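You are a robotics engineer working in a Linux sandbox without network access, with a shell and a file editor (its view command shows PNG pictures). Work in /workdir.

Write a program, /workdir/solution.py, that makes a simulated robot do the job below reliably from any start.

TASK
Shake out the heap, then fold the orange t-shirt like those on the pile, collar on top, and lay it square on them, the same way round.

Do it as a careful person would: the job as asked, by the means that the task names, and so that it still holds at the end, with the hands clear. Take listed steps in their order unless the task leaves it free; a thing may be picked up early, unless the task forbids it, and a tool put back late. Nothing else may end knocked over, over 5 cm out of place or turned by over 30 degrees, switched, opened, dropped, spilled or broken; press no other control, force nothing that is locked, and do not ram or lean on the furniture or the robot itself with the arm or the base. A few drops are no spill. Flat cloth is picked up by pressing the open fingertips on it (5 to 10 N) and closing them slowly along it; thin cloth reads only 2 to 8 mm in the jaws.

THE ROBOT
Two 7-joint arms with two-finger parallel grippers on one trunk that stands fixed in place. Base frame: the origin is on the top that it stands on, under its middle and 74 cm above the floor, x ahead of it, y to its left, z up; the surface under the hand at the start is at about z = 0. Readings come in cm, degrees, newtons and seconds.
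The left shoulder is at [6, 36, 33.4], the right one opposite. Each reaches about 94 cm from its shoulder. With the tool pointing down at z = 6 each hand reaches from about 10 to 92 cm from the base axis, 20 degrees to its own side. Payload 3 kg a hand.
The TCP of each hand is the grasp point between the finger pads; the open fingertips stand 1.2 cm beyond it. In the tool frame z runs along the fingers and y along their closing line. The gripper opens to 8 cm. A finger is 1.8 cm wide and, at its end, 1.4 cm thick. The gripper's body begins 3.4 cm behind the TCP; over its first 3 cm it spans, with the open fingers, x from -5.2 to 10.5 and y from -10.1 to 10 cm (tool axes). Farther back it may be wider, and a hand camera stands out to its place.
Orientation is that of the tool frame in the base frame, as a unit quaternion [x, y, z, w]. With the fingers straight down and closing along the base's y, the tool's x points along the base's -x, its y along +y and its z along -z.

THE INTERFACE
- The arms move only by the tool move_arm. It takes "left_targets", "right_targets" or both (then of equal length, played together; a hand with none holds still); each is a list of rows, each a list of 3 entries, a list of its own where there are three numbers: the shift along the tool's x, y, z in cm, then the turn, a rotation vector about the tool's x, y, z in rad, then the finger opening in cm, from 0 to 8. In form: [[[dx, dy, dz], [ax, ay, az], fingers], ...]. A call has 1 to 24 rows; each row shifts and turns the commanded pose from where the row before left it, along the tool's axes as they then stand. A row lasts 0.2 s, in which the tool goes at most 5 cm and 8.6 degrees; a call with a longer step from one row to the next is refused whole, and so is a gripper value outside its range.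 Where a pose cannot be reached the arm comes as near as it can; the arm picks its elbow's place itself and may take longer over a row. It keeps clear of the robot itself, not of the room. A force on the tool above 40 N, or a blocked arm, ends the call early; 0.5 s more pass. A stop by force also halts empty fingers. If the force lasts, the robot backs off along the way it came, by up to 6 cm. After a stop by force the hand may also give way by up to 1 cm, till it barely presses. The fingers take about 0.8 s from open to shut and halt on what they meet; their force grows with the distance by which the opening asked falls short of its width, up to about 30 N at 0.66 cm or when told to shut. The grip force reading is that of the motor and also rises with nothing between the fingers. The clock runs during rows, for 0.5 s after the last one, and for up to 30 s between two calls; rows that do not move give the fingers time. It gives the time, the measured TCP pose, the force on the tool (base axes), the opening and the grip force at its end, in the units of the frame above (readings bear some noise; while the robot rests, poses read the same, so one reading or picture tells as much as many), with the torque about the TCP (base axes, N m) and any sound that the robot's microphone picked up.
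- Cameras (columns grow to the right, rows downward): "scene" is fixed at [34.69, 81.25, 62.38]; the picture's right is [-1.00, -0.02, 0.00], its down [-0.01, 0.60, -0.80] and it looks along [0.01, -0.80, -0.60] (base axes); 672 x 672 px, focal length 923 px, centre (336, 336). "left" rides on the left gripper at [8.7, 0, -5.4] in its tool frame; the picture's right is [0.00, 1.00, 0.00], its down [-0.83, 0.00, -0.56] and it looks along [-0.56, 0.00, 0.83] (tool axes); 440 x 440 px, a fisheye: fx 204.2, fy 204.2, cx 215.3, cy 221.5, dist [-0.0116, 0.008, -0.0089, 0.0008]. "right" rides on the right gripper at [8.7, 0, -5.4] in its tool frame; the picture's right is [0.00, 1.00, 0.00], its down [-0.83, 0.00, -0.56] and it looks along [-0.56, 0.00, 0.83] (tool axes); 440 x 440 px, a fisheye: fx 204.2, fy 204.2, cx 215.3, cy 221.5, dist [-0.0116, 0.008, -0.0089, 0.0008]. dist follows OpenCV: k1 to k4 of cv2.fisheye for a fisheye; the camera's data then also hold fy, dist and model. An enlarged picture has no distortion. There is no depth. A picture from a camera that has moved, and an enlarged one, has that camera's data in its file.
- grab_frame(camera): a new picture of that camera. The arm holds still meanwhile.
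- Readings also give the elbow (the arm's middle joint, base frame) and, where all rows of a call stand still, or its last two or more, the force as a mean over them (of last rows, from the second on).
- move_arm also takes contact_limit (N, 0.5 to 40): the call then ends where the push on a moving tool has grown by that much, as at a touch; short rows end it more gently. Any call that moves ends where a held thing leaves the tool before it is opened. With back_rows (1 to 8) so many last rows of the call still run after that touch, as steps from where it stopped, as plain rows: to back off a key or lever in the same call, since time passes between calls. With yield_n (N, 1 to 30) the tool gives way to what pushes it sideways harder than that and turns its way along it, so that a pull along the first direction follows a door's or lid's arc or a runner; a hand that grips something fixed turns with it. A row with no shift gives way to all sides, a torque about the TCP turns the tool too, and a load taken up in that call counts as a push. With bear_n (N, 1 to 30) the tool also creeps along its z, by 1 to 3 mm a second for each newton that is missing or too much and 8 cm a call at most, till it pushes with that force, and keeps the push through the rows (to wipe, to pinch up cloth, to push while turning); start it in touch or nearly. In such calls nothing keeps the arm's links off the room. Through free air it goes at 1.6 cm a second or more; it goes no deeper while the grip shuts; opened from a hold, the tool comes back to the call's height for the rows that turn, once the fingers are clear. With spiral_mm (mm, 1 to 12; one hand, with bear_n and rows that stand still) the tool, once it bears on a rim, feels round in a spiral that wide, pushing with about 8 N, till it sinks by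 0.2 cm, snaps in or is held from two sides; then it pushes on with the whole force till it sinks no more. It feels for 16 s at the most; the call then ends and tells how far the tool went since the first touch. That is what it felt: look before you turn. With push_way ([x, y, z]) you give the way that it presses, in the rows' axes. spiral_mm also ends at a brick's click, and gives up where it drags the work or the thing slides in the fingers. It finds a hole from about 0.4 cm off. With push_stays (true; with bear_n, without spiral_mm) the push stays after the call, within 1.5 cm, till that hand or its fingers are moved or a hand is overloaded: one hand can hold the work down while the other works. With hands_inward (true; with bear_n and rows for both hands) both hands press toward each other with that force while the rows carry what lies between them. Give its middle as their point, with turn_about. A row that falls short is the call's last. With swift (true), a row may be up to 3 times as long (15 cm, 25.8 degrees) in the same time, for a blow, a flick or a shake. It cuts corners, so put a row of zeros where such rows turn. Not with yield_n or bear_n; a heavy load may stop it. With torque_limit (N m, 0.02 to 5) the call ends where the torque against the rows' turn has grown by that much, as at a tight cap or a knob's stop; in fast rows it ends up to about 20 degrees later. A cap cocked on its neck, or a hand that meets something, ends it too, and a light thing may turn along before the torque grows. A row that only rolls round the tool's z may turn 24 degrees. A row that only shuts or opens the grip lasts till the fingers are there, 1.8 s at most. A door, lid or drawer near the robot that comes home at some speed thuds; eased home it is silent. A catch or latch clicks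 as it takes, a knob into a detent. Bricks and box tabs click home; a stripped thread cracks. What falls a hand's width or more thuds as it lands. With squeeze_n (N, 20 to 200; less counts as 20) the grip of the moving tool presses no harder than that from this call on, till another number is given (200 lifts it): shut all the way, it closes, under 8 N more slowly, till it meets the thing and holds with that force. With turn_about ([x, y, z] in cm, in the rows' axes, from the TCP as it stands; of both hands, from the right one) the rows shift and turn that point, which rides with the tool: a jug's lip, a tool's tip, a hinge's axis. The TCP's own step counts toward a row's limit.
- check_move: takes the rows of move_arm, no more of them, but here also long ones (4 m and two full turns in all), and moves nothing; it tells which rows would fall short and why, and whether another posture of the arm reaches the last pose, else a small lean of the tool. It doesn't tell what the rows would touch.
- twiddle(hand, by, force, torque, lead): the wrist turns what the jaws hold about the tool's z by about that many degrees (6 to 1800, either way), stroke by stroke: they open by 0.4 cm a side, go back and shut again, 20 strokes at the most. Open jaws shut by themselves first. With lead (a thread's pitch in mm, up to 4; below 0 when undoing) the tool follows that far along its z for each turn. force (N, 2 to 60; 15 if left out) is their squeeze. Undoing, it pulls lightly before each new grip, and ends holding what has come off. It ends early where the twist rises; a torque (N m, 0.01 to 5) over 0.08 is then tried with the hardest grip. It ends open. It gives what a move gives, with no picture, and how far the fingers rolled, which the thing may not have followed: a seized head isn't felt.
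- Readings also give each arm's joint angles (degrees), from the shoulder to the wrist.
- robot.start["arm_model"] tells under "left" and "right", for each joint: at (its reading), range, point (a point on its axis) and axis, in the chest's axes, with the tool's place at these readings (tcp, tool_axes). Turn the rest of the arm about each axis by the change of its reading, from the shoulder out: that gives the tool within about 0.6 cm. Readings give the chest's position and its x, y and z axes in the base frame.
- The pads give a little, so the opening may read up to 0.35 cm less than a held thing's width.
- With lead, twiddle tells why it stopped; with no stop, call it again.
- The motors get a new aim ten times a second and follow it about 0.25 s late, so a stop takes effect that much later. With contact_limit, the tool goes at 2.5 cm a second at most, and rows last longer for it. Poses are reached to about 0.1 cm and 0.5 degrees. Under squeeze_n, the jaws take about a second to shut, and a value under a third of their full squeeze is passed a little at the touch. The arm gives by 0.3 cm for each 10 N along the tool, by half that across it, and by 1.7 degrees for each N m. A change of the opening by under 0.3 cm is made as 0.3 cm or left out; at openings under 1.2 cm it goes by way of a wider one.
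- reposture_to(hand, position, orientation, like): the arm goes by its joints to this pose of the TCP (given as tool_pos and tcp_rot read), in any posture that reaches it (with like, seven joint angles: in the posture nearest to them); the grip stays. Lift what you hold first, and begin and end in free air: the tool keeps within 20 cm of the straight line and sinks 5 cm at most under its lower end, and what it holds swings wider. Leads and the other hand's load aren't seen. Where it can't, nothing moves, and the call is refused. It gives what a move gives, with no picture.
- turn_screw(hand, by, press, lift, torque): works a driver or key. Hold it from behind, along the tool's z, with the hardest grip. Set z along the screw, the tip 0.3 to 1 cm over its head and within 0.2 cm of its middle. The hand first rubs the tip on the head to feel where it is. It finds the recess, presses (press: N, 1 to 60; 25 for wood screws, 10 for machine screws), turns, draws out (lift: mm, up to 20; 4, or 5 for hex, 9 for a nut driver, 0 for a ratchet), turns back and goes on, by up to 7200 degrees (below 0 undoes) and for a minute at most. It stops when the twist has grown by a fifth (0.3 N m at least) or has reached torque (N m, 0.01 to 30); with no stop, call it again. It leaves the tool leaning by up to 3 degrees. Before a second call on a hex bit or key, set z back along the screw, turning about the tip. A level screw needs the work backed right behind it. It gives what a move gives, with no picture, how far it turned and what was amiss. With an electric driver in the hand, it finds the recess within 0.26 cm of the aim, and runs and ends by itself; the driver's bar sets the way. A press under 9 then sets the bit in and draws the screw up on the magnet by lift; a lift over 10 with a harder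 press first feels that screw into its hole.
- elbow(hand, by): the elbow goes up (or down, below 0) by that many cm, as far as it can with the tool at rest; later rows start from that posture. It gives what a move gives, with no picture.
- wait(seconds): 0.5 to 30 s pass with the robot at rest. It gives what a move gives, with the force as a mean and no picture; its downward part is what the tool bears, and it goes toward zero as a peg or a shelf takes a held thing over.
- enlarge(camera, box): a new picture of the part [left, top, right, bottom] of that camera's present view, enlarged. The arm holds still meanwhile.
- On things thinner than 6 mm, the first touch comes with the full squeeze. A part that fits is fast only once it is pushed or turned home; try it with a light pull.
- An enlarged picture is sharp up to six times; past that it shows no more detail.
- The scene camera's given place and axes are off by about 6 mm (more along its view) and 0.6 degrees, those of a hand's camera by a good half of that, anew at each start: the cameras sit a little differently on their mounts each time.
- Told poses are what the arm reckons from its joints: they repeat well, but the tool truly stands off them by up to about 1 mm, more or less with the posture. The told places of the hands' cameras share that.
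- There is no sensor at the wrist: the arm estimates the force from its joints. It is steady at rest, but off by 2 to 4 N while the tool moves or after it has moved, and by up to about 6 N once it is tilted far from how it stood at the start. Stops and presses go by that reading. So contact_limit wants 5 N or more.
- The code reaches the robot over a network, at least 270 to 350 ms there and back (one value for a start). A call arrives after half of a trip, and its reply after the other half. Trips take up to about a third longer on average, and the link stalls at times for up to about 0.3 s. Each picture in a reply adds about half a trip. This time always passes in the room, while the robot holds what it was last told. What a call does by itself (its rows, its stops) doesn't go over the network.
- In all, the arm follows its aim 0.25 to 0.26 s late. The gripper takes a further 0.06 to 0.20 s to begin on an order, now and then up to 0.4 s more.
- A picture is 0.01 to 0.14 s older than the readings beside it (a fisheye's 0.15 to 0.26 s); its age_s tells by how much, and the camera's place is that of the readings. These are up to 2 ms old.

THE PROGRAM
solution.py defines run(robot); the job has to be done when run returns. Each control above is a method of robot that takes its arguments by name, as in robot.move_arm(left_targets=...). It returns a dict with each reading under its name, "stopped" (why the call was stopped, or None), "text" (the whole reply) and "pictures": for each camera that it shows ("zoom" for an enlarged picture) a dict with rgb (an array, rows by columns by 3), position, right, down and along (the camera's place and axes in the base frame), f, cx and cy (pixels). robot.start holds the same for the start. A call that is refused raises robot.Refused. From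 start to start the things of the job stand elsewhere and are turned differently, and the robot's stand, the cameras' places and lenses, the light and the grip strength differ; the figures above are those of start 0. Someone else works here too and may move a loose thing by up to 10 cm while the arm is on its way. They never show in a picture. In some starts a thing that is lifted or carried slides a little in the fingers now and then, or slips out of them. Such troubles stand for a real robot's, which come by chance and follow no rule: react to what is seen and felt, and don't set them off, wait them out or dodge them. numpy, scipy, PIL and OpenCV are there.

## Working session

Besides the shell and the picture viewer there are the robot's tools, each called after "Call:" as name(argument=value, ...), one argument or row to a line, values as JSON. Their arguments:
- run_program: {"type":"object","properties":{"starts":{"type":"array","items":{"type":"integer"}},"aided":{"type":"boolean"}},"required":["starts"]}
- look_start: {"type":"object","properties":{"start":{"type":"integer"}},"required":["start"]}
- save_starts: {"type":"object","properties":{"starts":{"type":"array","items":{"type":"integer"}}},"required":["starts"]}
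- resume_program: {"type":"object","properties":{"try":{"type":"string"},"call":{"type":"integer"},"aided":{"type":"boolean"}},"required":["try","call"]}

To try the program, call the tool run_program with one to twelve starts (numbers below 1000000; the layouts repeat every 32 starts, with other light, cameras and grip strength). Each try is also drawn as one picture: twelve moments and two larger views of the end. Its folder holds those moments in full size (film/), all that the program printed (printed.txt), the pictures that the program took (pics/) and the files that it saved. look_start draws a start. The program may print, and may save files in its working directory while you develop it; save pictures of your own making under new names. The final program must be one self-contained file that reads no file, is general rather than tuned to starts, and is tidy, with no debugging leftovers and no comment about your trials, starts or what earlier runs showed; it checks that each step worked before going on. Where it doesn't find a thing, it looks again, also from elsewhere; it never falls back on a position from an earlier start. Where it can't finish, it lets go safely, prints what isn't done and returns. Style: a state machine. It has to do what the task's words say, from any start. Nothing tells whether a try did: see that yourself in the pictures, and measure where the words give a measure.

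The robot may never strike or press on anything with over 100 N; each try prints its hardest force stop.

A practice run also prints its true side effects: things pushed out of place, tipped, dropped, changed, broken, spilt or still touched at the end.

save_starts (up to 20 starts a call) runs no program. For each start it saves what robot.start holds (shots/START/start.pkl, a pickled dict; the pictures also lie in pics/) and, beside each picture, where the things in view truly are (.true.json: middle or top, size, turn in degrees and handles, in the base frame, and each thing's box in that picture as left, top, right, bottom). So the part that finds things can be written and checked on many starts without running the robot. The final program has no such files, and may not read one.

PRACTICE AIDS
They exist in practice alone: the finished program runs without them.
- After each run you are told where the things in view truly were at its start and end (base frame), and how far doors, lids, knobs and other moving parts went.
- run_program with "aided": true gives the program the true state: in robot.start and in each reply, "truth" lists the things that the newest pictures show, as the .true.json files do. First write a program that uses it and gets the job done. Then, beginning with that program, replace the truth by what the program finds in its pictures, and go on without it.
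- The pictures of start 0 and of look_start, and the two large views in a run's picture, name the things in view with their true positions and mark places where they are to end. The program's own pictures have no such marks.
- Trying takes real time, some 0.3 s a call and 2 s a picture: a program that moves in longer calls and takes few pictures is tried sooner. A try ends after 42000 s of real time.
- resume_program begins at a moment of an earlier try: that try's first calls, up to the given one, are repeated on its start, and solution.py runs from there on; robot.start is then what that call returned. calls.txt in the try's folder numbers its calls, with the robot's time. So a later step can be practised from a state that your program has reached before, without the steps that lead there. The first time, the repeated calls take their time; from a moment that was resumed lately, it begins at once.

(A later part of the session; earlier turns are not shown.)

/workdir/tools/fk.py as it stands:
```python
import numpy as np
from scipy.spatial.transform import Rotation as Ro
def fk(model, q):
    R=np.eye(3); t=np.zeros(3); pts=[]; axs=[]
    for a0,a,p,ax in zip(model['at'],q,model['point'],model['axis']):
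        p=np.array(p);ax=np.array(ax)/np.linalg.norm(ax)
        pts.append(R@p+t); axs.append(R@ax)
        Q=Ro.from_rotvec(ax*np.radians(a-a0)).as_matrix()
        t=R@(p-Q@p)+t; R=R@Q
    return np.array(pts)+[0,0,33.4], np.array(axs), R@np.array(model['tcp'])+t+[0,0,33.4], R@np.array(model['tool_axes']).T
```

View /workdir/viz/a.png

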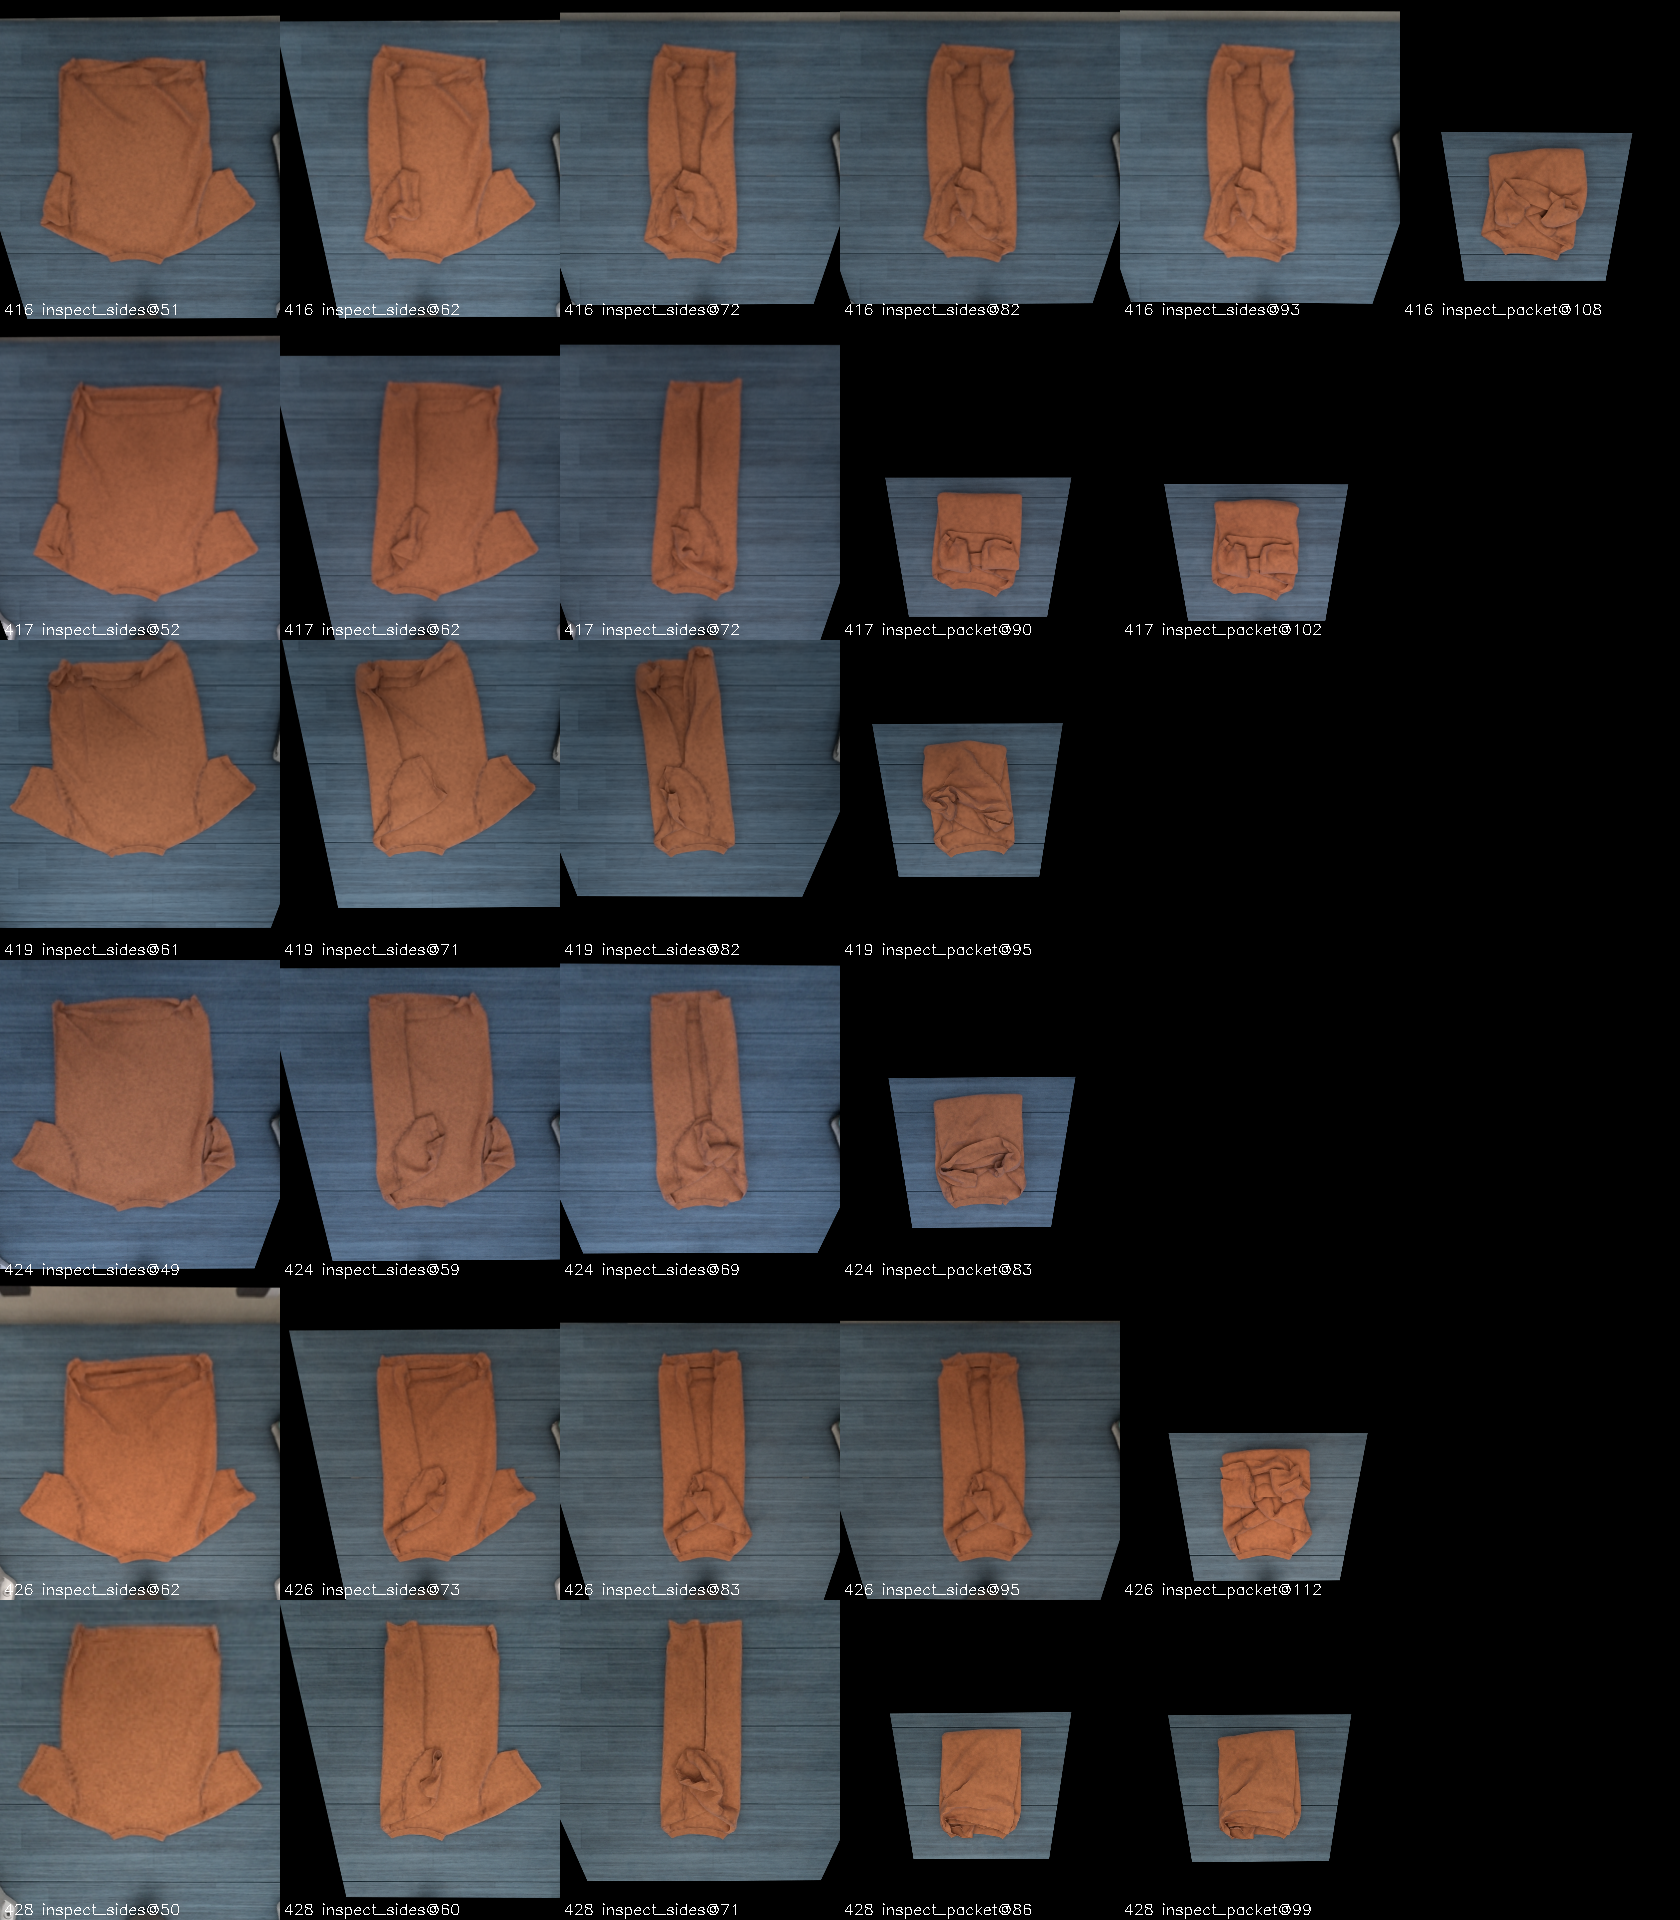

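```bash
cd /workdir; python3 tools/rows.py 027 433 435 425 445 437 s=4.2 box=2,62,-25,27 tags=inspect_sides,inspect_packet per=8 grid=0; python3 tools/pinches.py 027 fold_hem stack | cut -c1-120 | sort -k3,4
```

```text
(1260, 1744, 3)
fold_hem    L 027_start416  76 ( 55.4,  8.9,1.9) drift 0.8 @-129 along  -7 across  -6 gap 0.30 
fold_hem    R 027_start416  76 ( 55.3, -4.5,1.8) drift 1.0 @  46 along -11 across -25 gap 0.24 
fold_hem    L 027_start416  98 ( 55.7,  9.4,2.0) drift 0.6 @ -34 along   0 across  18 gap 0.22 
fold_hem    R 027_start416  98 ( 56.0, -4.8,2.0) drift 0.5 @ -74 along  11 across -14 gap 0.22 
stack       L 027_start416 112 ( 33.2,  8.1,2.7) drift 2.7 @ 174 along -10 across  -1 gap 0.69 
stack       R 027_start416 112 ( 31.2, -5.7,2.8) drift 3.8 @ 167 along -16 across  32 gap 0.70 
fold_hem    L 027_start417  77 ( 53.0,  6.2,2.4) drift 1.1 @ -58 along -12 across  19 gap 0.36 
fold_hem    R 027_start417  77 ( 52.3, -5.3,1.9) drift 0.9 @ 123 along   2 across  11 gap 0.56 
stack       L 027_start417  94 ( 29.1,  7.0,2.4) drift 2.8 @ 174 along -10 across   3 gap 0.84 
stack       R 027_start417  94 ( 27.9, -6.5,3.4) drift 3.2 @ 166 along -15 across  47 gap 0.42 
stack       L 027_start417 106 ( 27.6,  8.5,3.2) drift 2.7 @-176 along -17 across -28 gap 0.87 
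stack       R 027_start417 106 ( 27.1, -5.1,3.2) drift 2.9 @ 171 along -19 across  26 gap 0.73 
fold_hem    L 027_start419  86 ( 59.2, 11.8,2.2) drift 2.6 @-169 along  -8 across -19 gap 0.68 
fold_hem    R 027_start419  86 ( 60.4, -0.2,2.1) drift 3.4 @-178 along   1 across  35 gap 0.84 
stack       L 027_start419  99 ( 41.0, 10.3,2.6) drift 3.4 @-169 along -11 across  -8 gap 0.88 
stack       R 027_start419  99 ( 42.9, -1.8,2.0) drift 2.7 @ 179 along -14 across  35 gap 0.80 
fold_hem    L 027_start424  73 ( 56.8,  8.6,1.9) drift 2.6 @-169 along  -4 across -25 gap 0.48 
fold_hem    R 027_start424  73 ( 56.9, -3.0,2.5) drift 2.5 @-178 along  15 across   4 gap 0.31 
stack       L 027_start424  89 ( 35.7,  7.6,2.0) drift 2.6 @-174 along -10 across  -5 gap 0.87 
stack       R 027_start424  89 ( 36.5, -5.5,2.8) drift 2.9 @ 175 along -17 across  38 gap 0.78 
fold_hem    L 027_start425  96 ( 44.8,  5.6,1.6) drift 1.0 @-131 along  -6 across   0 gap 0.36 
fold_hem    R 027_start425  96 ( 44.8, -9.7,1.8) drift 1.1 @  55 along -11 across -19 gap 0.44 
fold_hem    L 027_start426  88 ( 48.8,  7.6,2.0) drift 1.1 @-132 along  -7 across  -0 gap 0.46 
fold_hem    R 027_start426  88 ( 49.1, -5.5,1.9) drift 1.1 @  60 along -17 across -20 gap 0.26 
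fold_hem    L 027_start426 100 ( 47.1,  7.8,1.9) drift 1.0 @ -60 along -10 across  22 gap 0.49 
fold_hem    R 027_start426 100 ( 47.5, -4.5,1.7) drift 1.0 @ 126 along  -4 across   3 gap 0.63 
stack       L 027_start426 116 ( 29.3,  6.0,2.5) drift 2.6 @-178 along -10 across   1 gap 0.89 
stack       R 027_start426 116 ( 29.4, -6.2,2.3) drift 2.8 @ 168 along -18 across  46 gap 0.79 
fold_hem    L 027_start428  75 ( 59.2,  5.7,1.8) drift 2.5 @-179 along  -5 across -10 gap 0.62 
fold_hem    R 027_start428  75 ( 58.7, -6.2,2.9) drift 3.0 @ 168 along -12 across  37 gap 0.36 
stack       L 027_start428  90 ( 37.2,  6.7,2.2) drift 2.6 @ 180 along -10 across  -0 gap 0.83 
stack       R 027_start428  90 ( 37.2, -7.0,3.6) drift 3.0 @ 172 along -14 across  42 gap 0.00 
stack       L 027_start428 103 ( 36.2,  7.5,2.1) drift 2.6 @-178 along -10 across   0 gap 0.85 
stack       R 027_start428 103 ( 36.8, -4.8,2.4) drift 3.2 @ 178 along -15 across  25 gap 0.78 
fold_hem    L 027_start433  73 ( 49.9,  6.5,1.8) drift 2.6 @-179 along  -4 across  -5 gap 0.44 
fold_hem    R 027_start433  73 ( 49.4, -4.7,2.0) drift 3.2 @ 170 along  -7 across  39 gap 0.48 
stack       L 027_start433  86 ( 28.5,  7.6,2.2) drift 2.6 @ 176 along -11 across   4 gap 0.86 
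stack       R 027_start433  86 ( 28.0, -5.5,3.0) drift 3.0 @ 161 along -23 across  41 gap 0.00 
stack       L 027_start433  98 ( 27.6,  9.1,3.3) drift 2.7 @-177 along -16 across -29 gap 0.66 
stack       R 027_start433  98 ( 27.0, -4.5,2.9) drift 3.0 @ 172 along -18 across  27 gap 0.65 
fold_hem    L 027_start435  75 ( 54.1,  4.5,2.3) drift 1.1 @-135 along  -7 across  -0 gap 0.46 
fold_hem    R 027_start435  75 ( 54.0, -7.7,2.0) drift 0.9 @  66 along -17 across -23 gap 0.43 
stack       L 027_start435  88 ( 33.2,  6.2,2.7) drift 3.1 @-180 along -10 across   0 gap 0.84 
stack       R 027_start435  88 ( 33.4, -7.4,2.8) drift 2.7 @ 173 along -13 across  34 gap 0.87 
fold_hem    L 027_start445 115 ( 38.6,  8.9,1.7) drift 1.1 @-128 along  -7 across   1 gap 0.47 
fold_hem    R 027_start445 115 ( 39.0, -5.8,3.2) drift 1.1 @  59 along -16 across -21 gap 0.00 
fold_hem    L 027_start445 126 ( 38.7,  9.2,1.9) drift 1.0 @ -57 along -12 across  19 gap 0.00 
fold_hem    R 027_start445 126 ( 38.7, -5.1,2.0) drift 1.1 @ 135 along  -6 across   0 gap 0.19 
fold_hem    L 027_start445 137 ( 38.5,  8.8,1.9) drift 0.9 @-140 along  -6 across  -0 gap 0.40 
fold_hem    R 027_start445 137 ( 39.2, -4.9,2.9) drift 1.2 @  51 along -13 across -24 gap 0.25 
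fold_hem    L 027_start445 152 ( 38.4,  8.4,2.0) drift 1.1 @ -57 along -11 across  19 gap 0.61 
fold_hem    R 027_start445 152 ( 39.0, -3.4,2.0) drift 1.0 @ 132 along  -4 across   3 gap 0.47 
fold_hem    L 027_start445 169 ( 39.4, 12.2,2.1) drift 1.0 @-123 along  -7 across   2 gap 0.32 
fold_hem    R 027_start445 169 ( 40.8, -3.7,1.9) drift 1.0 @  52 along  -4 across  -4 gap 0.38 /workdir/tools/pinches.py:20: RuntimeWarning: invalid value encountered in divide
  dp=cur[h][0]-prev[h][0]; dr=dp[:2]-up[:2]/up[2]*dp[2]; u=dr/np.linalg.norm(dr)
```

View /workdir/viz/a.png

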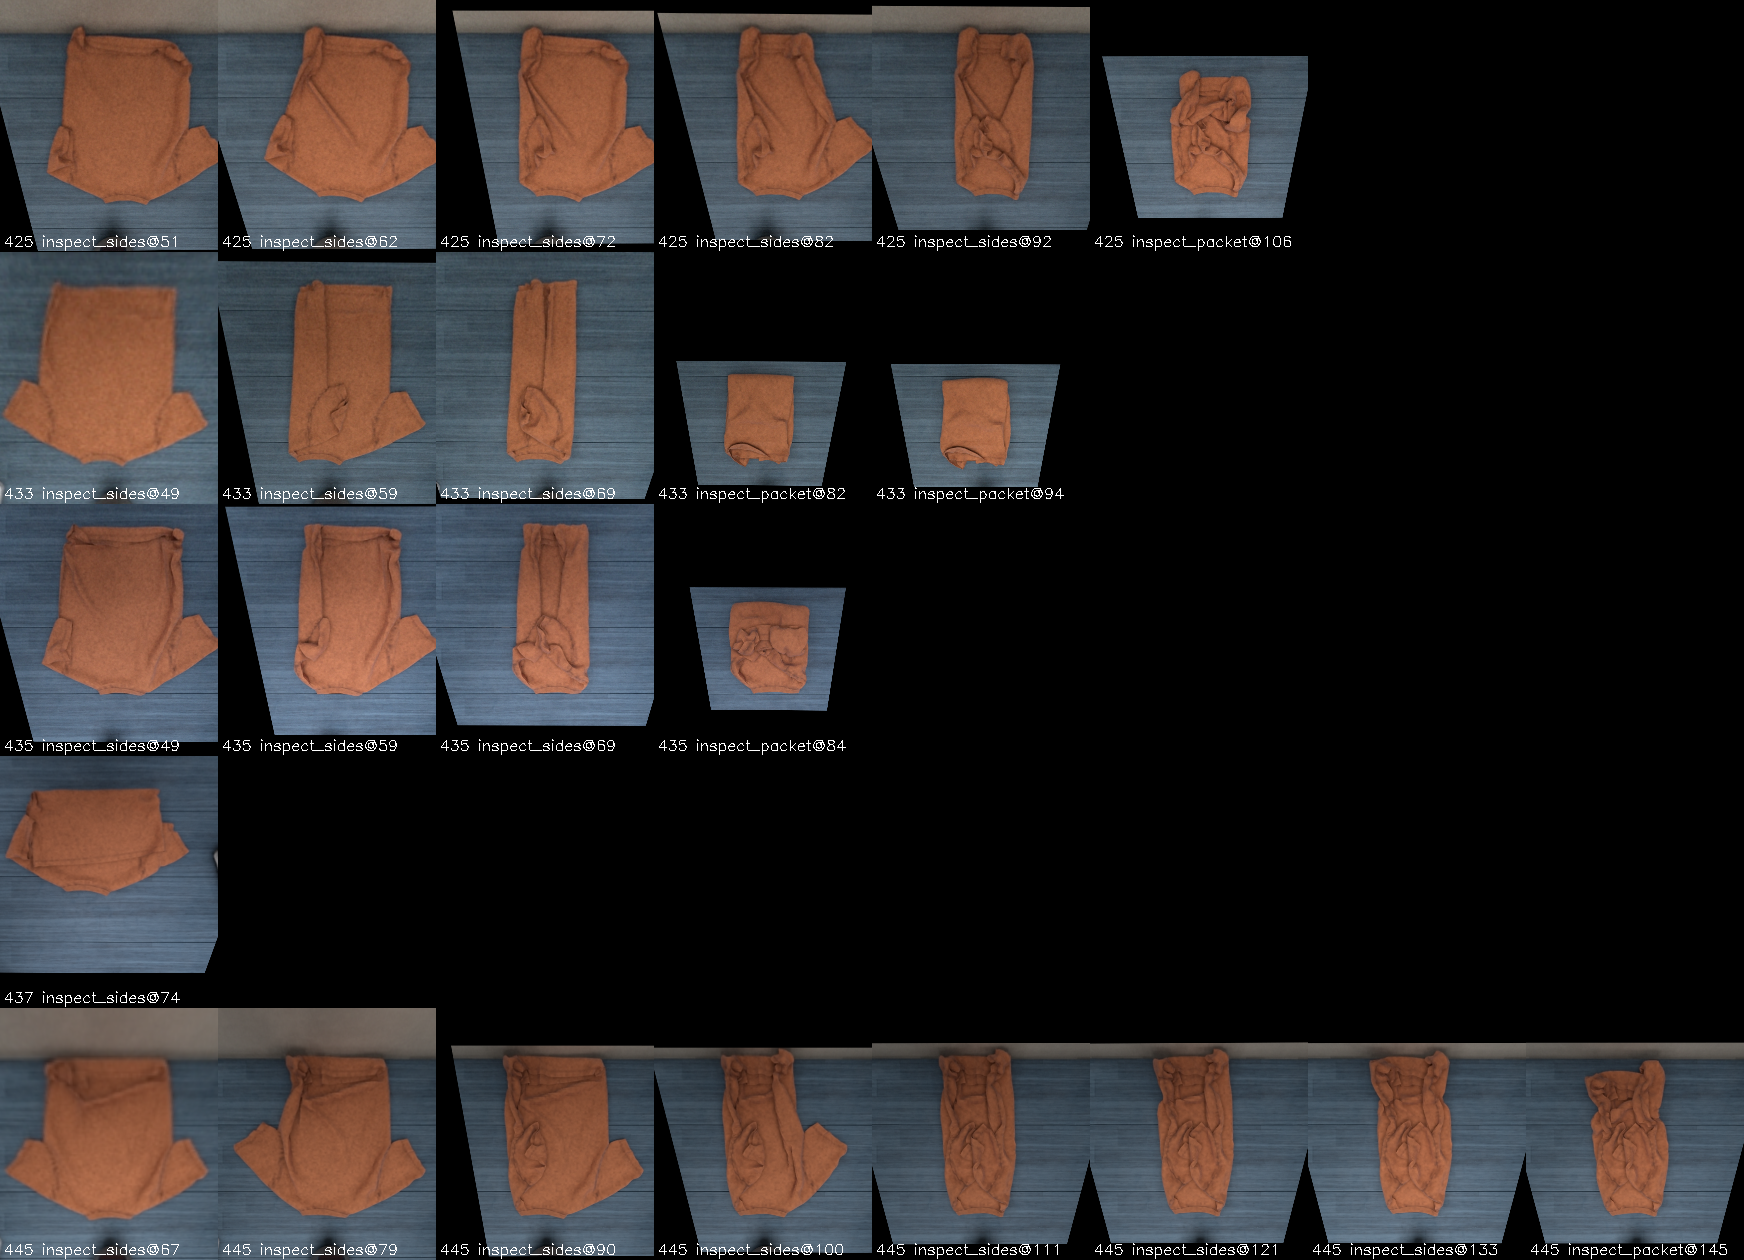

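```bash
cd /workdir; for s in 416 417 419 420 424 425 426 428 433 435 437 445; do echo "# $s"; grep "  hem Hem" runs/027_start$s/notes.txt | cut -c1-130; grep " turn_over " runs/027_start$s/log.txt | tail -9 | sed -n '2,3p;5,8p' | sed 's/turn_over move_arm//; s/ J([^)]*)//g' | cut -c1-330;  grep -A3 "== inspect_sides" runs/027_start$s/notes.txt | head -4 | tail -3| cut -c1-150; done
```

```text
# 416
   hem Hem(middle=([30.9, -2.4]), up=([1. , 0.1]), width=(30.95), error=(0.85), length=43.0)
40  t=103.0 n=3 L(32.3,12.0,2.2) g3.5 F(0.6,1.1,2.5) R(34.4,-16.5,1.7) g3.46 F(-0.8,0.6,0.6)  
41  t=105.4 n=8 L(32.1,10.4,1.8) g0.19 F(0.8,2.2,1.0) R(34.2,-14.9,1.7) g0.43 F(0.4,0.6,1.5)  
43  t=112.6 n=8 L(29.0,15.9,52.5) g0.19 F(2.1,-2.0,-0.3) R(29.0,-11.5,52.4) g0.42 F(-0.7,1.5,0.2)  
44  t=115.8 n=11 L(7.2,16.0,41.5) g0.19 F(3.1,-1.5,-0.3) R(7.2,-11.4,41.5) g0.42 F(-1.3,1.2,1.2)  
45  t=118.7 n=9 L(53.7,15.2,2.6) g0.19 F(1.5,-2.8,1.0) R(53.7,-10.8,2.7) g0.42 F(0.2,1.5,0.7)  
46  t=125.8 n=6 L(53.9,14.9,5.6) g3.01 F(0.5,-0.6,-1.1) R(53.9,-10.9,5.5) g3.02 F(-0.1,0.2,0.4)  
   spread Spread(top=([15.7,  2. ]), down=([1., 0.]), length=40.18, collar_shows=True)
   over [array([37.8, 14.5, 13.4, 17.5]), array([37.6, 14.5, 13.4, 22.6])]
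   open 0.86 top 3.0 neck [16.2, 2.0, 0.7]
# 417
   hem Hem(middle=([29. , -1.4]), up=([1., 0.]), width=(31.21), error=(0.61), length=43.0)
42  t=95.7 n=3 L(30.8,12.9,1.7) g3.47 F(-0.4,1.0,6.9) R(31.8,-15.8,2.0) g3.5 F(-2.8,-0.2,0.5)  
43  t=98.1 n=8 L(30.7,11.3,1.7) g0.39 F(1.7,3.9,0.4) R(31.5,-14.2,1.7) g0.34 F(-2.9,-2.3,2.2)  
45  t=105.0 n=8 L(29.1,13.9,52.5) g0.39 F(2.6,0.2,-0.7) R(29.0,-13.9,52.5) g0.34 F(-2.9,3.0,0.7)  
46  t=108.4 n=12 L(7.1,13.8,41.5) g0.39 F(0.1,0.4,-0.1) R(7.1,-13.8,41.4) g0.34 F(-1.0,1.7,0.6)  
47  t=111.0 n=9 L(51.7,13.5,2.6) g0.39 F(1.3,-0.4,3.1) R(51.8,-13.3,2.6) g0.39 F(-0.5,2.5,2.3)  
48  t=113.1 n=6 L(52.0,13.3,5.5) g3.02 F(1.4,1.3,1.1) R(52.0,-13.2,5.5) g2.97 F(-3.0,-0.4,1.3)  
   spread Spread(top=([12.7,  2.4]), down=([ 1. , -0.1]), length=41.94, collar_shows=True)
   over [array([39.5, 14.2, 13.5, 18.5]), array([39.4, 14.9, 13.5, 22.4])]
   open 0.91 top 2.6 neck [13.3, 2.9, 0.2]
# 419
   hem Hem(middle=([32.1, -2.3]), up=([1. , 0.1]), width=(31.88), error=(1.00), length=43.0)
50  t=132.0 n=3 L(33.1,12.3,2.0) g3.52 F(0.4,1.1,-0.4) R(35.3,-17.1,2.0) g3.52 F(0.3,1.8,0.6)  
51  t=134.5 n=8 L(33.0,10.7,1.7) g0.36 F(0.6,1.3,-0.7) R(35.0,-15.6,1.6) g0.24 F(0.5,0.6,1.9)  
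53  t=141.6 n=8 L(29.0,15.9,52.6) g0.4 F(-0.5,-3.4,0.0) R(29.0,-12.6,52.5) g0.24 F(0.5,4.4,-0.1)  
54  t=144.7 n=10 L(13.6,15.9,41.5) g0.4 F(0.0,-3.5,0.5) R(13.6,-12.7,41.6) g0.24 F(0.4,4.8,-0.6)  
55  t=147.9 n=9 L(60.1,15.1,2.7) g0.32 F(0.5,-4.3,2.4) R(60.0,-11.5,2.5) g0.24 F(-1.3,6.1,1.7)  
56  t=150.0 n=6 L(60.0,15.1,5.4) g3.04 F(1.0,0.5,0.3) R(59.9,-11.9,5.3) g3.04 F(-0.1,0.1,-0.7)  
   spread Spread(top=([25.1,  1.9]), down=([1. , 0.1]), length=40.00, collar_shows=True)
   over [array([37.4, 14.4, 13.6, 22.5]), array([37.6, 12.9, 13.6, 23.4])]
   open 0.86 top 3.5 neck [25.3, 1.8, 0.4]
# 420
   hem Hem(middle=([32.1, -2.7]), up=([1. , 0.1]), width=(30.80), error=(1.31), length=43.0)
40  t=94.7 n=16 L(32.3,11.9,13.0) g3.45 F(2.1,3.1,1.4) R(35.7,-16.4,12.9) g3.51 F(1.0,-1.0,0.5)  
41  t=96.8 n=5 L(32.8,12.0,2.5) g3.45 F(-0.3,2.7,0.5) R(36.2,-16.3,2.5) g3.51 F(-0.8,0.1,-0.2)  
43  t=100.6 n=8 L(32.7,10.4,1.7) g0.21 F(1.2,3.7,0.6) R(35.8,-14.7,1.7) g0.33 F(1.5,1.3,1.5)  
44  t=105.1 n=18 L(28.9,14.8,52.6) g0.24 F(0.4,0.9,-0.9) R(28.9,-12.6,52.5) g0.33 F(1.2,2.7,-1.0)  
45  t=107.5 n=8 L(29.0,14.6,52.6) g0.24 F(0.9,0.0,-0.5) R(29.1,-12.9,52.4) g0.33 F(0.4,4.0,-2.6)  
46  t=110.3 n=11 L(10.4,14.6,41.5) g0.24 F(-0.4,0.0,1.1) R(11.4,-12.9,42.3) g0.33 F(0.0,1.9,-0.7)  [('right hand out of reach, approached as far as the arm can', 'row 9 (row 9: joint 1, 2 at its end (1 is at the shoulder); short by 1.4 cm and 0.0 degrees)')]
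# 424
   hem Hem(middle=([31.1, -1.3]), up=([1., 0.]), width=(31.32), error=(0.88), length=43.0)
38  t=95.6 n=3 L(31.9,13.2,1.7) g3.47 F(0.7,-1.8,0.6) R(34.2,-15.6,2.0) g3.5 F(1.0,-0.4,-0.3)  
39  t=98.0 n=8 L(31.8,11.5,1.7) g0.25 F(-1.5,1.2,2.4) R(33.9,-14.0,1.7) g0.34 F(1.1,-1.3,1.3)  
41  t=105.0 n=8 L(29.0,17.6,52.5) g0.25 F(-0.6,-2.7,-2.5) R(29.1,-10.2,52.6) g0.34 F(2.1,2.8,-0.3)  
42  t=107.9 n=10 L(11.9,17.6,41.4) g0.25 F(0.9,-2.7,-1.0) R(11.9,-10.3,41.3) g0.34 F(0.4,3.9,0.7)  
43  t=110.7 n=9 L(58.2,17.1,2.5) g0.28 F(1.0,-3.3,0.4) R(58.4,-9.7,2.8) g0.34 F(-1.0,2.6,0.5)  
44  t=112.8 n=6 L(58.4,17.1,5.4) g3.05 F(-0.6,-1.6,-0.6) R(58.3,-9.7,5.6) g3.05 F(0.1,-0.2,-1.5)  
   spread Spread(top=([18.4,  1.1]), down=([1., 0.]), length=41.69, collar_shows=True)
   over [array([39.1, 15.4, 13.4, 22.8]), array([39.1, 14.5, 13.6, 18.3])]
   open 0.89 top 2.9 neck [19.2, 0.6, 0.7]
# 425
   hem Hem(middle=([21.1, -0.5]), up=([1. , 0.1]), width=(31.07), error=(0.80), length=43.0)
40  t=94.2 n=3 L(22.7,14.1,1.9) g3.5 F(0.5,-1.0,0.5) R(24.3,-14.7,1.9) g3.5 F(-0.5,1.8,-0.1)  
41  t=96.6 n=8 L(22.5,12.5,1.8) g0.32 F(0.3,-0.4,0.4) R(24.0,-13.1,1.8) g0.32 F(-2.6,0.4,-0.5)  
43  t=103.5 n=8 L(29.0,14.0,52.5) g0.28 F(1.3,-2.3,-0.3) R(29.0,-13.9,52.4) g0.28 F(-1.7,3.7,-2.0)  
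44  t=106.8 n=12 L(7.1,13.8,41.4) g0.28 F(1.6,-3.1,-1.4) R(7.0,-13.9,41.5) g0.28 F(-2.3,2.9,-0.6)  
45  t=109.7 n=9 L(49.0,12.9,2.7) g0.32 F(-0.8,-4.0,1.4) R(48.9,-13.0,2.6) g0.28 F(-2.3,3.6,0.5)  
46  t=111.9 n=6 L(48.7,12.6,5.5) g2.96 F(0.9,-1.0,0.8) R(48.6,-12.7,5.4) g2.96 F(-0.7,-1.1,-0.5)  
   spread Spread(top=([13.7, -3. ]), down=([ 1., -0.]), length=39.58, collar_shows=True)
   over [array([36.3, 14.1, 13.5, 17.7]), array([36.4, 12.7, 13.4, 22.5])]
   open 0.83 top 3.5 neck [13.9, -3.2, 0.4]
# 426
   hem Hem(middle=([23.2, -0.4]), up=([ 1., -0.]), width=(31.16), error=(0.59), length=43.0)
52  t=139.9 n=3 L(25.1,14.5,1.9) g3.46 F(0.0,-0.1,1.4) R(25.8,-15.1,2.1) g3.5 F(-2.0,0.9,-0.3)  
53  t=142.3 n=8 L(24.9,12.9,1.7) g0.3 F(1.8,0.6,1.8) R(25.5,-13.5,1.8) g0.33 F(-0.2,-0.4,3.9)  
55  t=149.2 n=8 L(29.0,16.3,52.4) g0.3 F(0.6,-2.4,1.0) R(29.0,-12.3,52.4) g0.33 F(0.4,3.1,0.4)  
56  t=152.6 n=12 L(7.0,16.2,41.6) g0.3 F(2.8,-2.5,-0.8) R(7.1,-12.2,41.4) g0.33 F(-0.6,3.8,-1.0)  
57  t=155.5 n=9 L(49.2,15.6,2.7) g0.26 F(0.0,-1.8,-0.6) R(49.0,-11.8,2.7) g0.36 F(-1.2,1.7,0.2)  
58  t=158.3 n=6 L(49.4,15.5,5.7) g3.0 F(-0.8,-1.6,-1.0) R(49.2,-11.5,5.7) g2.94 F(-1.4,-0.5,1.0)  
   spread Spread(top=([11.8,  0.1]), down=([1., 0.]), length=40.50, collar_shows=True)
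   over [array([38.1, 14.3, 13.4, 22.6]), array([38.1, 14.4, 13.1, 21.7])]
   open 0.89 top 2.5 neck [11.5, 0.0, 0.5]
# 428
   hem Hem(middle=([35.1,  1.9]), up=([ 1., -0.]), width=(31.06), error=(0.76), length=43.0)
39  t=97.2 n=3 L(37.2,16.4,1.8) g3.48 F(-1.2,-0.6,0.6) R(37.1,-12.3,1.6) g3.48 F(-0.8,-1.0,2.4)  
40  t=99.6 n=8 L(37.1,14.8,1.7) g0.33 F(-0.9,-1.4,0.2) R(37.1,-10.8,1.7) g0.45 F(2.1,-0.5,-0.2)  
42  t=106.7 n=8 L(29.0,13.8,52.5) g0.33 F(-0.4,-0.7,-0.5) R(29.0,-13.8,52.5) g0.42 F(0.1,1.7,0.0)  
43  t=109.7 n=10 L(13.6,13.8,41.4) g0.33 F(-0.4,-1.1,1.4) R(13.6,-13.8,41.4) g0.42 F(1.8,0.3,1.2)  
44  t=112.4 n=9 L(59.9,13.3,2.6) g0.33 F(-0.9,-1.5,0.8) R(60.0,-13.1,2.6) g0.45 F(0.1,1.0,-0.8)  
45  t=114.5 n=6 L(59.8,13.3,5.5) g3.04 F(-1.2,0.4,-0.9) R(60.0,-13.2,5.6) g3.02 F(-0.7,-0.2,-2.2)  
   spread Spread(top=([20.3,  1.5]), down=([ 1., -0.]), length=42.40, collar_shows=True)
   over [array([39.9, 14.5, 13.5, 22.4]), array([39.9, 14.6, 13.5, 22.8])]
   open 0.97 top 2.3 neck [20.7, 1.7, 0.2]
# 433
   hem Hem(middle=([37.1,  7.2]), up=([ 1. , -0.3]), width=(31.15), error=(1.65), length=43.0)
37  t=91.9 n=3 L(43.7,20.1,1.7) g3.49 F(0.3,-0.1,2.0) R(34.7,-7.3,2.1) g3.49 F(-0.2,-0.5,2.1)  
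38  t=94.2 n=8 L(43.1,18.6,1.6) g0.36 F(0.8,0.8,3.0) R(34.9,-5.7,1.7) g0.31 F(-0.7,-0.9,2.1)  
40  t=101.1 n=8 L(29.0,13.9,52.5) g0.36 F(-0.1,-1.4,-0.5) R(29.0,-13.9,52.5) g0.3 F(-0.6,0.2,-0.4)  
41  t=104.5 n=12 L(7.0,13.9,41.5) g0.36 F(0.3,-0.8,-0.4) R(7.0,-13.8,41.6) g0.3 F(-0.5,2.2,-0.5)  
42  t=107.2 n=9 L(52.6,13.6,2.7) g0.37 F(2.1,-1.8,1.5) R(52.5,-13.4,2.7) g0.31 F(-0.1,-0.2,0.9)  
43  t=109.1 n=6 L(52.8,13.4,5.7) g2.96 F(0.4,-0.2,-0.5) R(52.8,-13.2,5.7) g2.99 F(-0.4,-0.7,-0.3)  
   spread Spread(top=([11.8,  2.6]), down=([ 1. , -0.1]), length=41.82, collar_shows=True)
   over [array([39.3, 14.1, 13.6, 22.7]), array([39.3, 15.1, 13.5, 22.3])]
   open 0.95 top 2.5 neck [12.7, 2.4, 0.2]
# 435
   hem Hem(middle=([30.5,  0.5]), up=([1., 0.]), width=(31.35), error=(0.69), length=43.0)
38  t=100.2 n=3 L(32.2,15.2,1.9) g3.51 F(0.0,-1.4,0.2) R(33.1,-13.8,1.8) g3.48 F(0.5,-1.5,0.2)  
39  t=102.6 n=8 L(32.1,13.5,1.7) g0.41 F(-0.4,-2.2,0.1) R(32.9,-12.2,1.7) g0.32 F(2.6,-1.5,1.2)  
41  t=109.5 n=8 L(29.0,13.9,52.6) g0.29 F(1.5,-3.1,-0.5) R(29.0,-13.9,52.6) g0.32 F(0.3,0.9,-1.1)  
42  t=112.9 n=12 L(7.0,13.9,41.4) g0.29 F(3.8,-4.5,1.0) R(7.0,-14.0,41.5) g0.32 F(-0.5,2.8,-0.8)  
43  t=115.7 n=9 L(53.4,13.1,2.6) g0.29 F(0.6,-7.4,3.8) R(53.4,-13.0,2.6) g0.32 F(-1.1,3.9,1.1)  
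44  t=118.2 n=6 L(53.5,13.2,5.3) g3.04 F(1.0,-0.9,2.1) R(53.5,-13.1,5.2) g2.99 F(0.8,-1.0,-1.6)  
   spread Spread(top=([16.9, -1.3]), down=([ 1., -0.]), length=39.55, collar_shows=True)
   over [array([37.2, 13.3, 13.4, 16.7]), array([37.1, 14.2, 13.4, 23.3])]
   open 0.8 top 4.0 neck [17.5, -2.2, 0.8]
# 437
   hem Hem(middle=([31.6,  1.3]), up=([1., 0.]), width=(30.99), error=(0.65), length=43.0)
   hem Hem(middle=([45.6,  0.9]), up=([-1. ,  0.1]), width=(31.75), error=(3.49), length=43.0)
62  t=154.4 n=3 L(45.4,15.8,1.6) g3.5 F(1.1,-1.9,1.2) R(42.1,-14.1,1.9) g3.55 F(0.0,1.4,2.3)  
63  t=156.8 n=8 L(45.2,14.2,1.6) g0.43 F(1.6,-0.5,1.8) R(42.2,-12.6,1.8) g0.29 F(-1.5,-1.0,2.0)  
65  t=164.0 n=8 L(29.1,19.3,52.6) g0.43 F(-1.3,-4.2,-2.5) R(29.0,-9.6,52.6) g0.28 F(-0.6,3.5,0.2)  
66  t=167.1 n=11 L(8.5,19.5,41.7) g0.43 F(0.5,-5.2,-1.0) R(8.6,-9.6,41.5) g0.28 F(1.2,4.2,0.9)  
67  t=170.6 n=9 L(52.5,18.9,2.3) g0.42 F(0.4,-3.3,1.8) R(52.5,-8.8,2.4) g0.28 F(-0.1,0.2,2.0)  
68  t=174.2 n=6 L(52.8,18.6,5.2) g3.02 F(1.1,-0.5,-0.8) R(52.8,-8.8,5.4) g2.98 F(-1.4,0.2,-0.3)  
   spread Spread(top=([29.6,  6.5]), down=([ 1. , -0.1]), length=24.48, collar_shows=True)
   over [array([13.5, 17.9]), array([13.5, 21.9])]
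   open 0.54 top 3.5 neck [29.9, 7.0, 1.0]
# 445
   hem Hem(middle=([16.6, -2.4]), up=([1., 0.]), width=(31.88), error=(1.08), length=43.0)
56  t=134.6 n=3 L(18.9,12.5,2.1) g3.48 F(1.0,0.6,0.5) R(19.5,-17.0,2.5) g3.44 F(0.8,3.5,2.5)  
57  t=137.0 n=8 L(18.6,10.9,1.8) g0.23 F(2.0,0.4,-0.1) R(19.0,-15.4,2.1) g0.27 F(1.0,2.2,2.8)  
59  t=144.3 n=8 L(28.9,14.3,52.5) g0.23 F(0.4,-3.3,-0.1) R(29.0,-14.4,52.5) g0.29 F(1.6,2.0,0.9)  
60  t=147.6 n=12 L(7.1,14.3,41.5) g0.23 F(0.6,-3.3,0.3) R(7.0,-14.2,41.5) g0.29 F(1.1,4.4,1.7)  
61  t=151.1 n=9 L(44.9,13.3,2.6) g0.23 F(0.1,-4.8,0.5) R(45.0,-13.2,2.6) g0.3 F(1.0,3.5,1.9)  
62  t=153.2 n=6 L(43.7,12.8,5.0) g3.02 F(1.1,6.0,0.5) R(43.9,-12.8,5.2) g2.98 F(0.7,-6.9,1.1)  
   spread Spread(top=([11.9,  0.9]), down=([1., 0.]), length=36.72, collar_shows=True)
   over [array([32.2, 14.6, 13.4, 23.1]), array([32.3, 14.6, 13.4, 22.1])]
   open 0.82 top 3.4 neck [12.1, 0.6, 0.7]
```

```bash
cd /workdir; cat tools/rows.py | cut -c1-300; python3 tools/rows.py 027 s=4.6 box=12,68,-28,34 tags=inspect per=6 grid=0 tail=1 flow=1
```

```text
# rows.py RUN [starts...] : one row of plan views (zoom pics) per start -> viz/a.png
import sys,glob,re,pickle,numpy as np,cv2
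sys.path.insert(0,'/workdir/tools')
from geo import *
run=sys.argv[1]; starts=[int(a) for a in sys.argv[2:] if a.isdigit()]
opt=dict(a.split('=') for a in sys.argv[2:] if '=' in a)
s=float(opt.get('s',3.2)); tags=opt.get('tags','').split(',') if 'tags' in opt else None
x0,x1,y0,y1=[int(v) for v in opt.get('box','5,75,-35,50').split(',')]
z=float(opt.get('z',0.6)); per=int(opt.get('per',7))
dirs=sorted(glob.glob(f'/workdir/runs/{run}_start*'),key=lambda d:int(d.split('start')[1]))
rows=[]
for d in dirs:
    st=int(d.split('start')[1])
    if starts and st not in starts: continue
    try: P=pickle.load(open(d+'/pics.pkl','rb'))
    except Exception: continue
    ims=[]
    for k,p in enumerate(P):
        last=k+1==len(P) or P[k+1]['call']!=p['call']+1
        if not (p['zoom'] or (last and p['tag']!='survey' and opt.get('all'))): continue
        if tags and p['tag'] not in tags: continue
        im=grid(top(p,z,x0,x1,y0,y1,s),x0,x1,y0,y1,s) if opt.get('grid','1')=='1' else top(p,z,x0,x1,y0,y1,s)
        cv2.putText(im,f"{st} {p['tag']}@{p['call']}",(3,im.shape[0]-6),0,0.5,(255,255,255),1)
        ims.append(im)
    ims=ims[int(opt.get('skip',0)):][:int(opt.get('n',99))]
    if opt.get('flow'): rows+=ims
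    elif ims: rows.append(ims[-per:] if opt.get('tail') else ims[:per])
if opt.get('flow'): rows=[rows[i:i+per] for i in range(0,len(rows),per)]
n=max(map(len,rows)); blank=np.zeros_like(rows[0][0])
out=np.vstack([np.hstack(r+[blank]*(n-len(r))) for r in rows])
cv2.imwrite('/workdir/viz/a.png',out[...,::-1]);print(out.shape)
(1799, 1710, 3)
```

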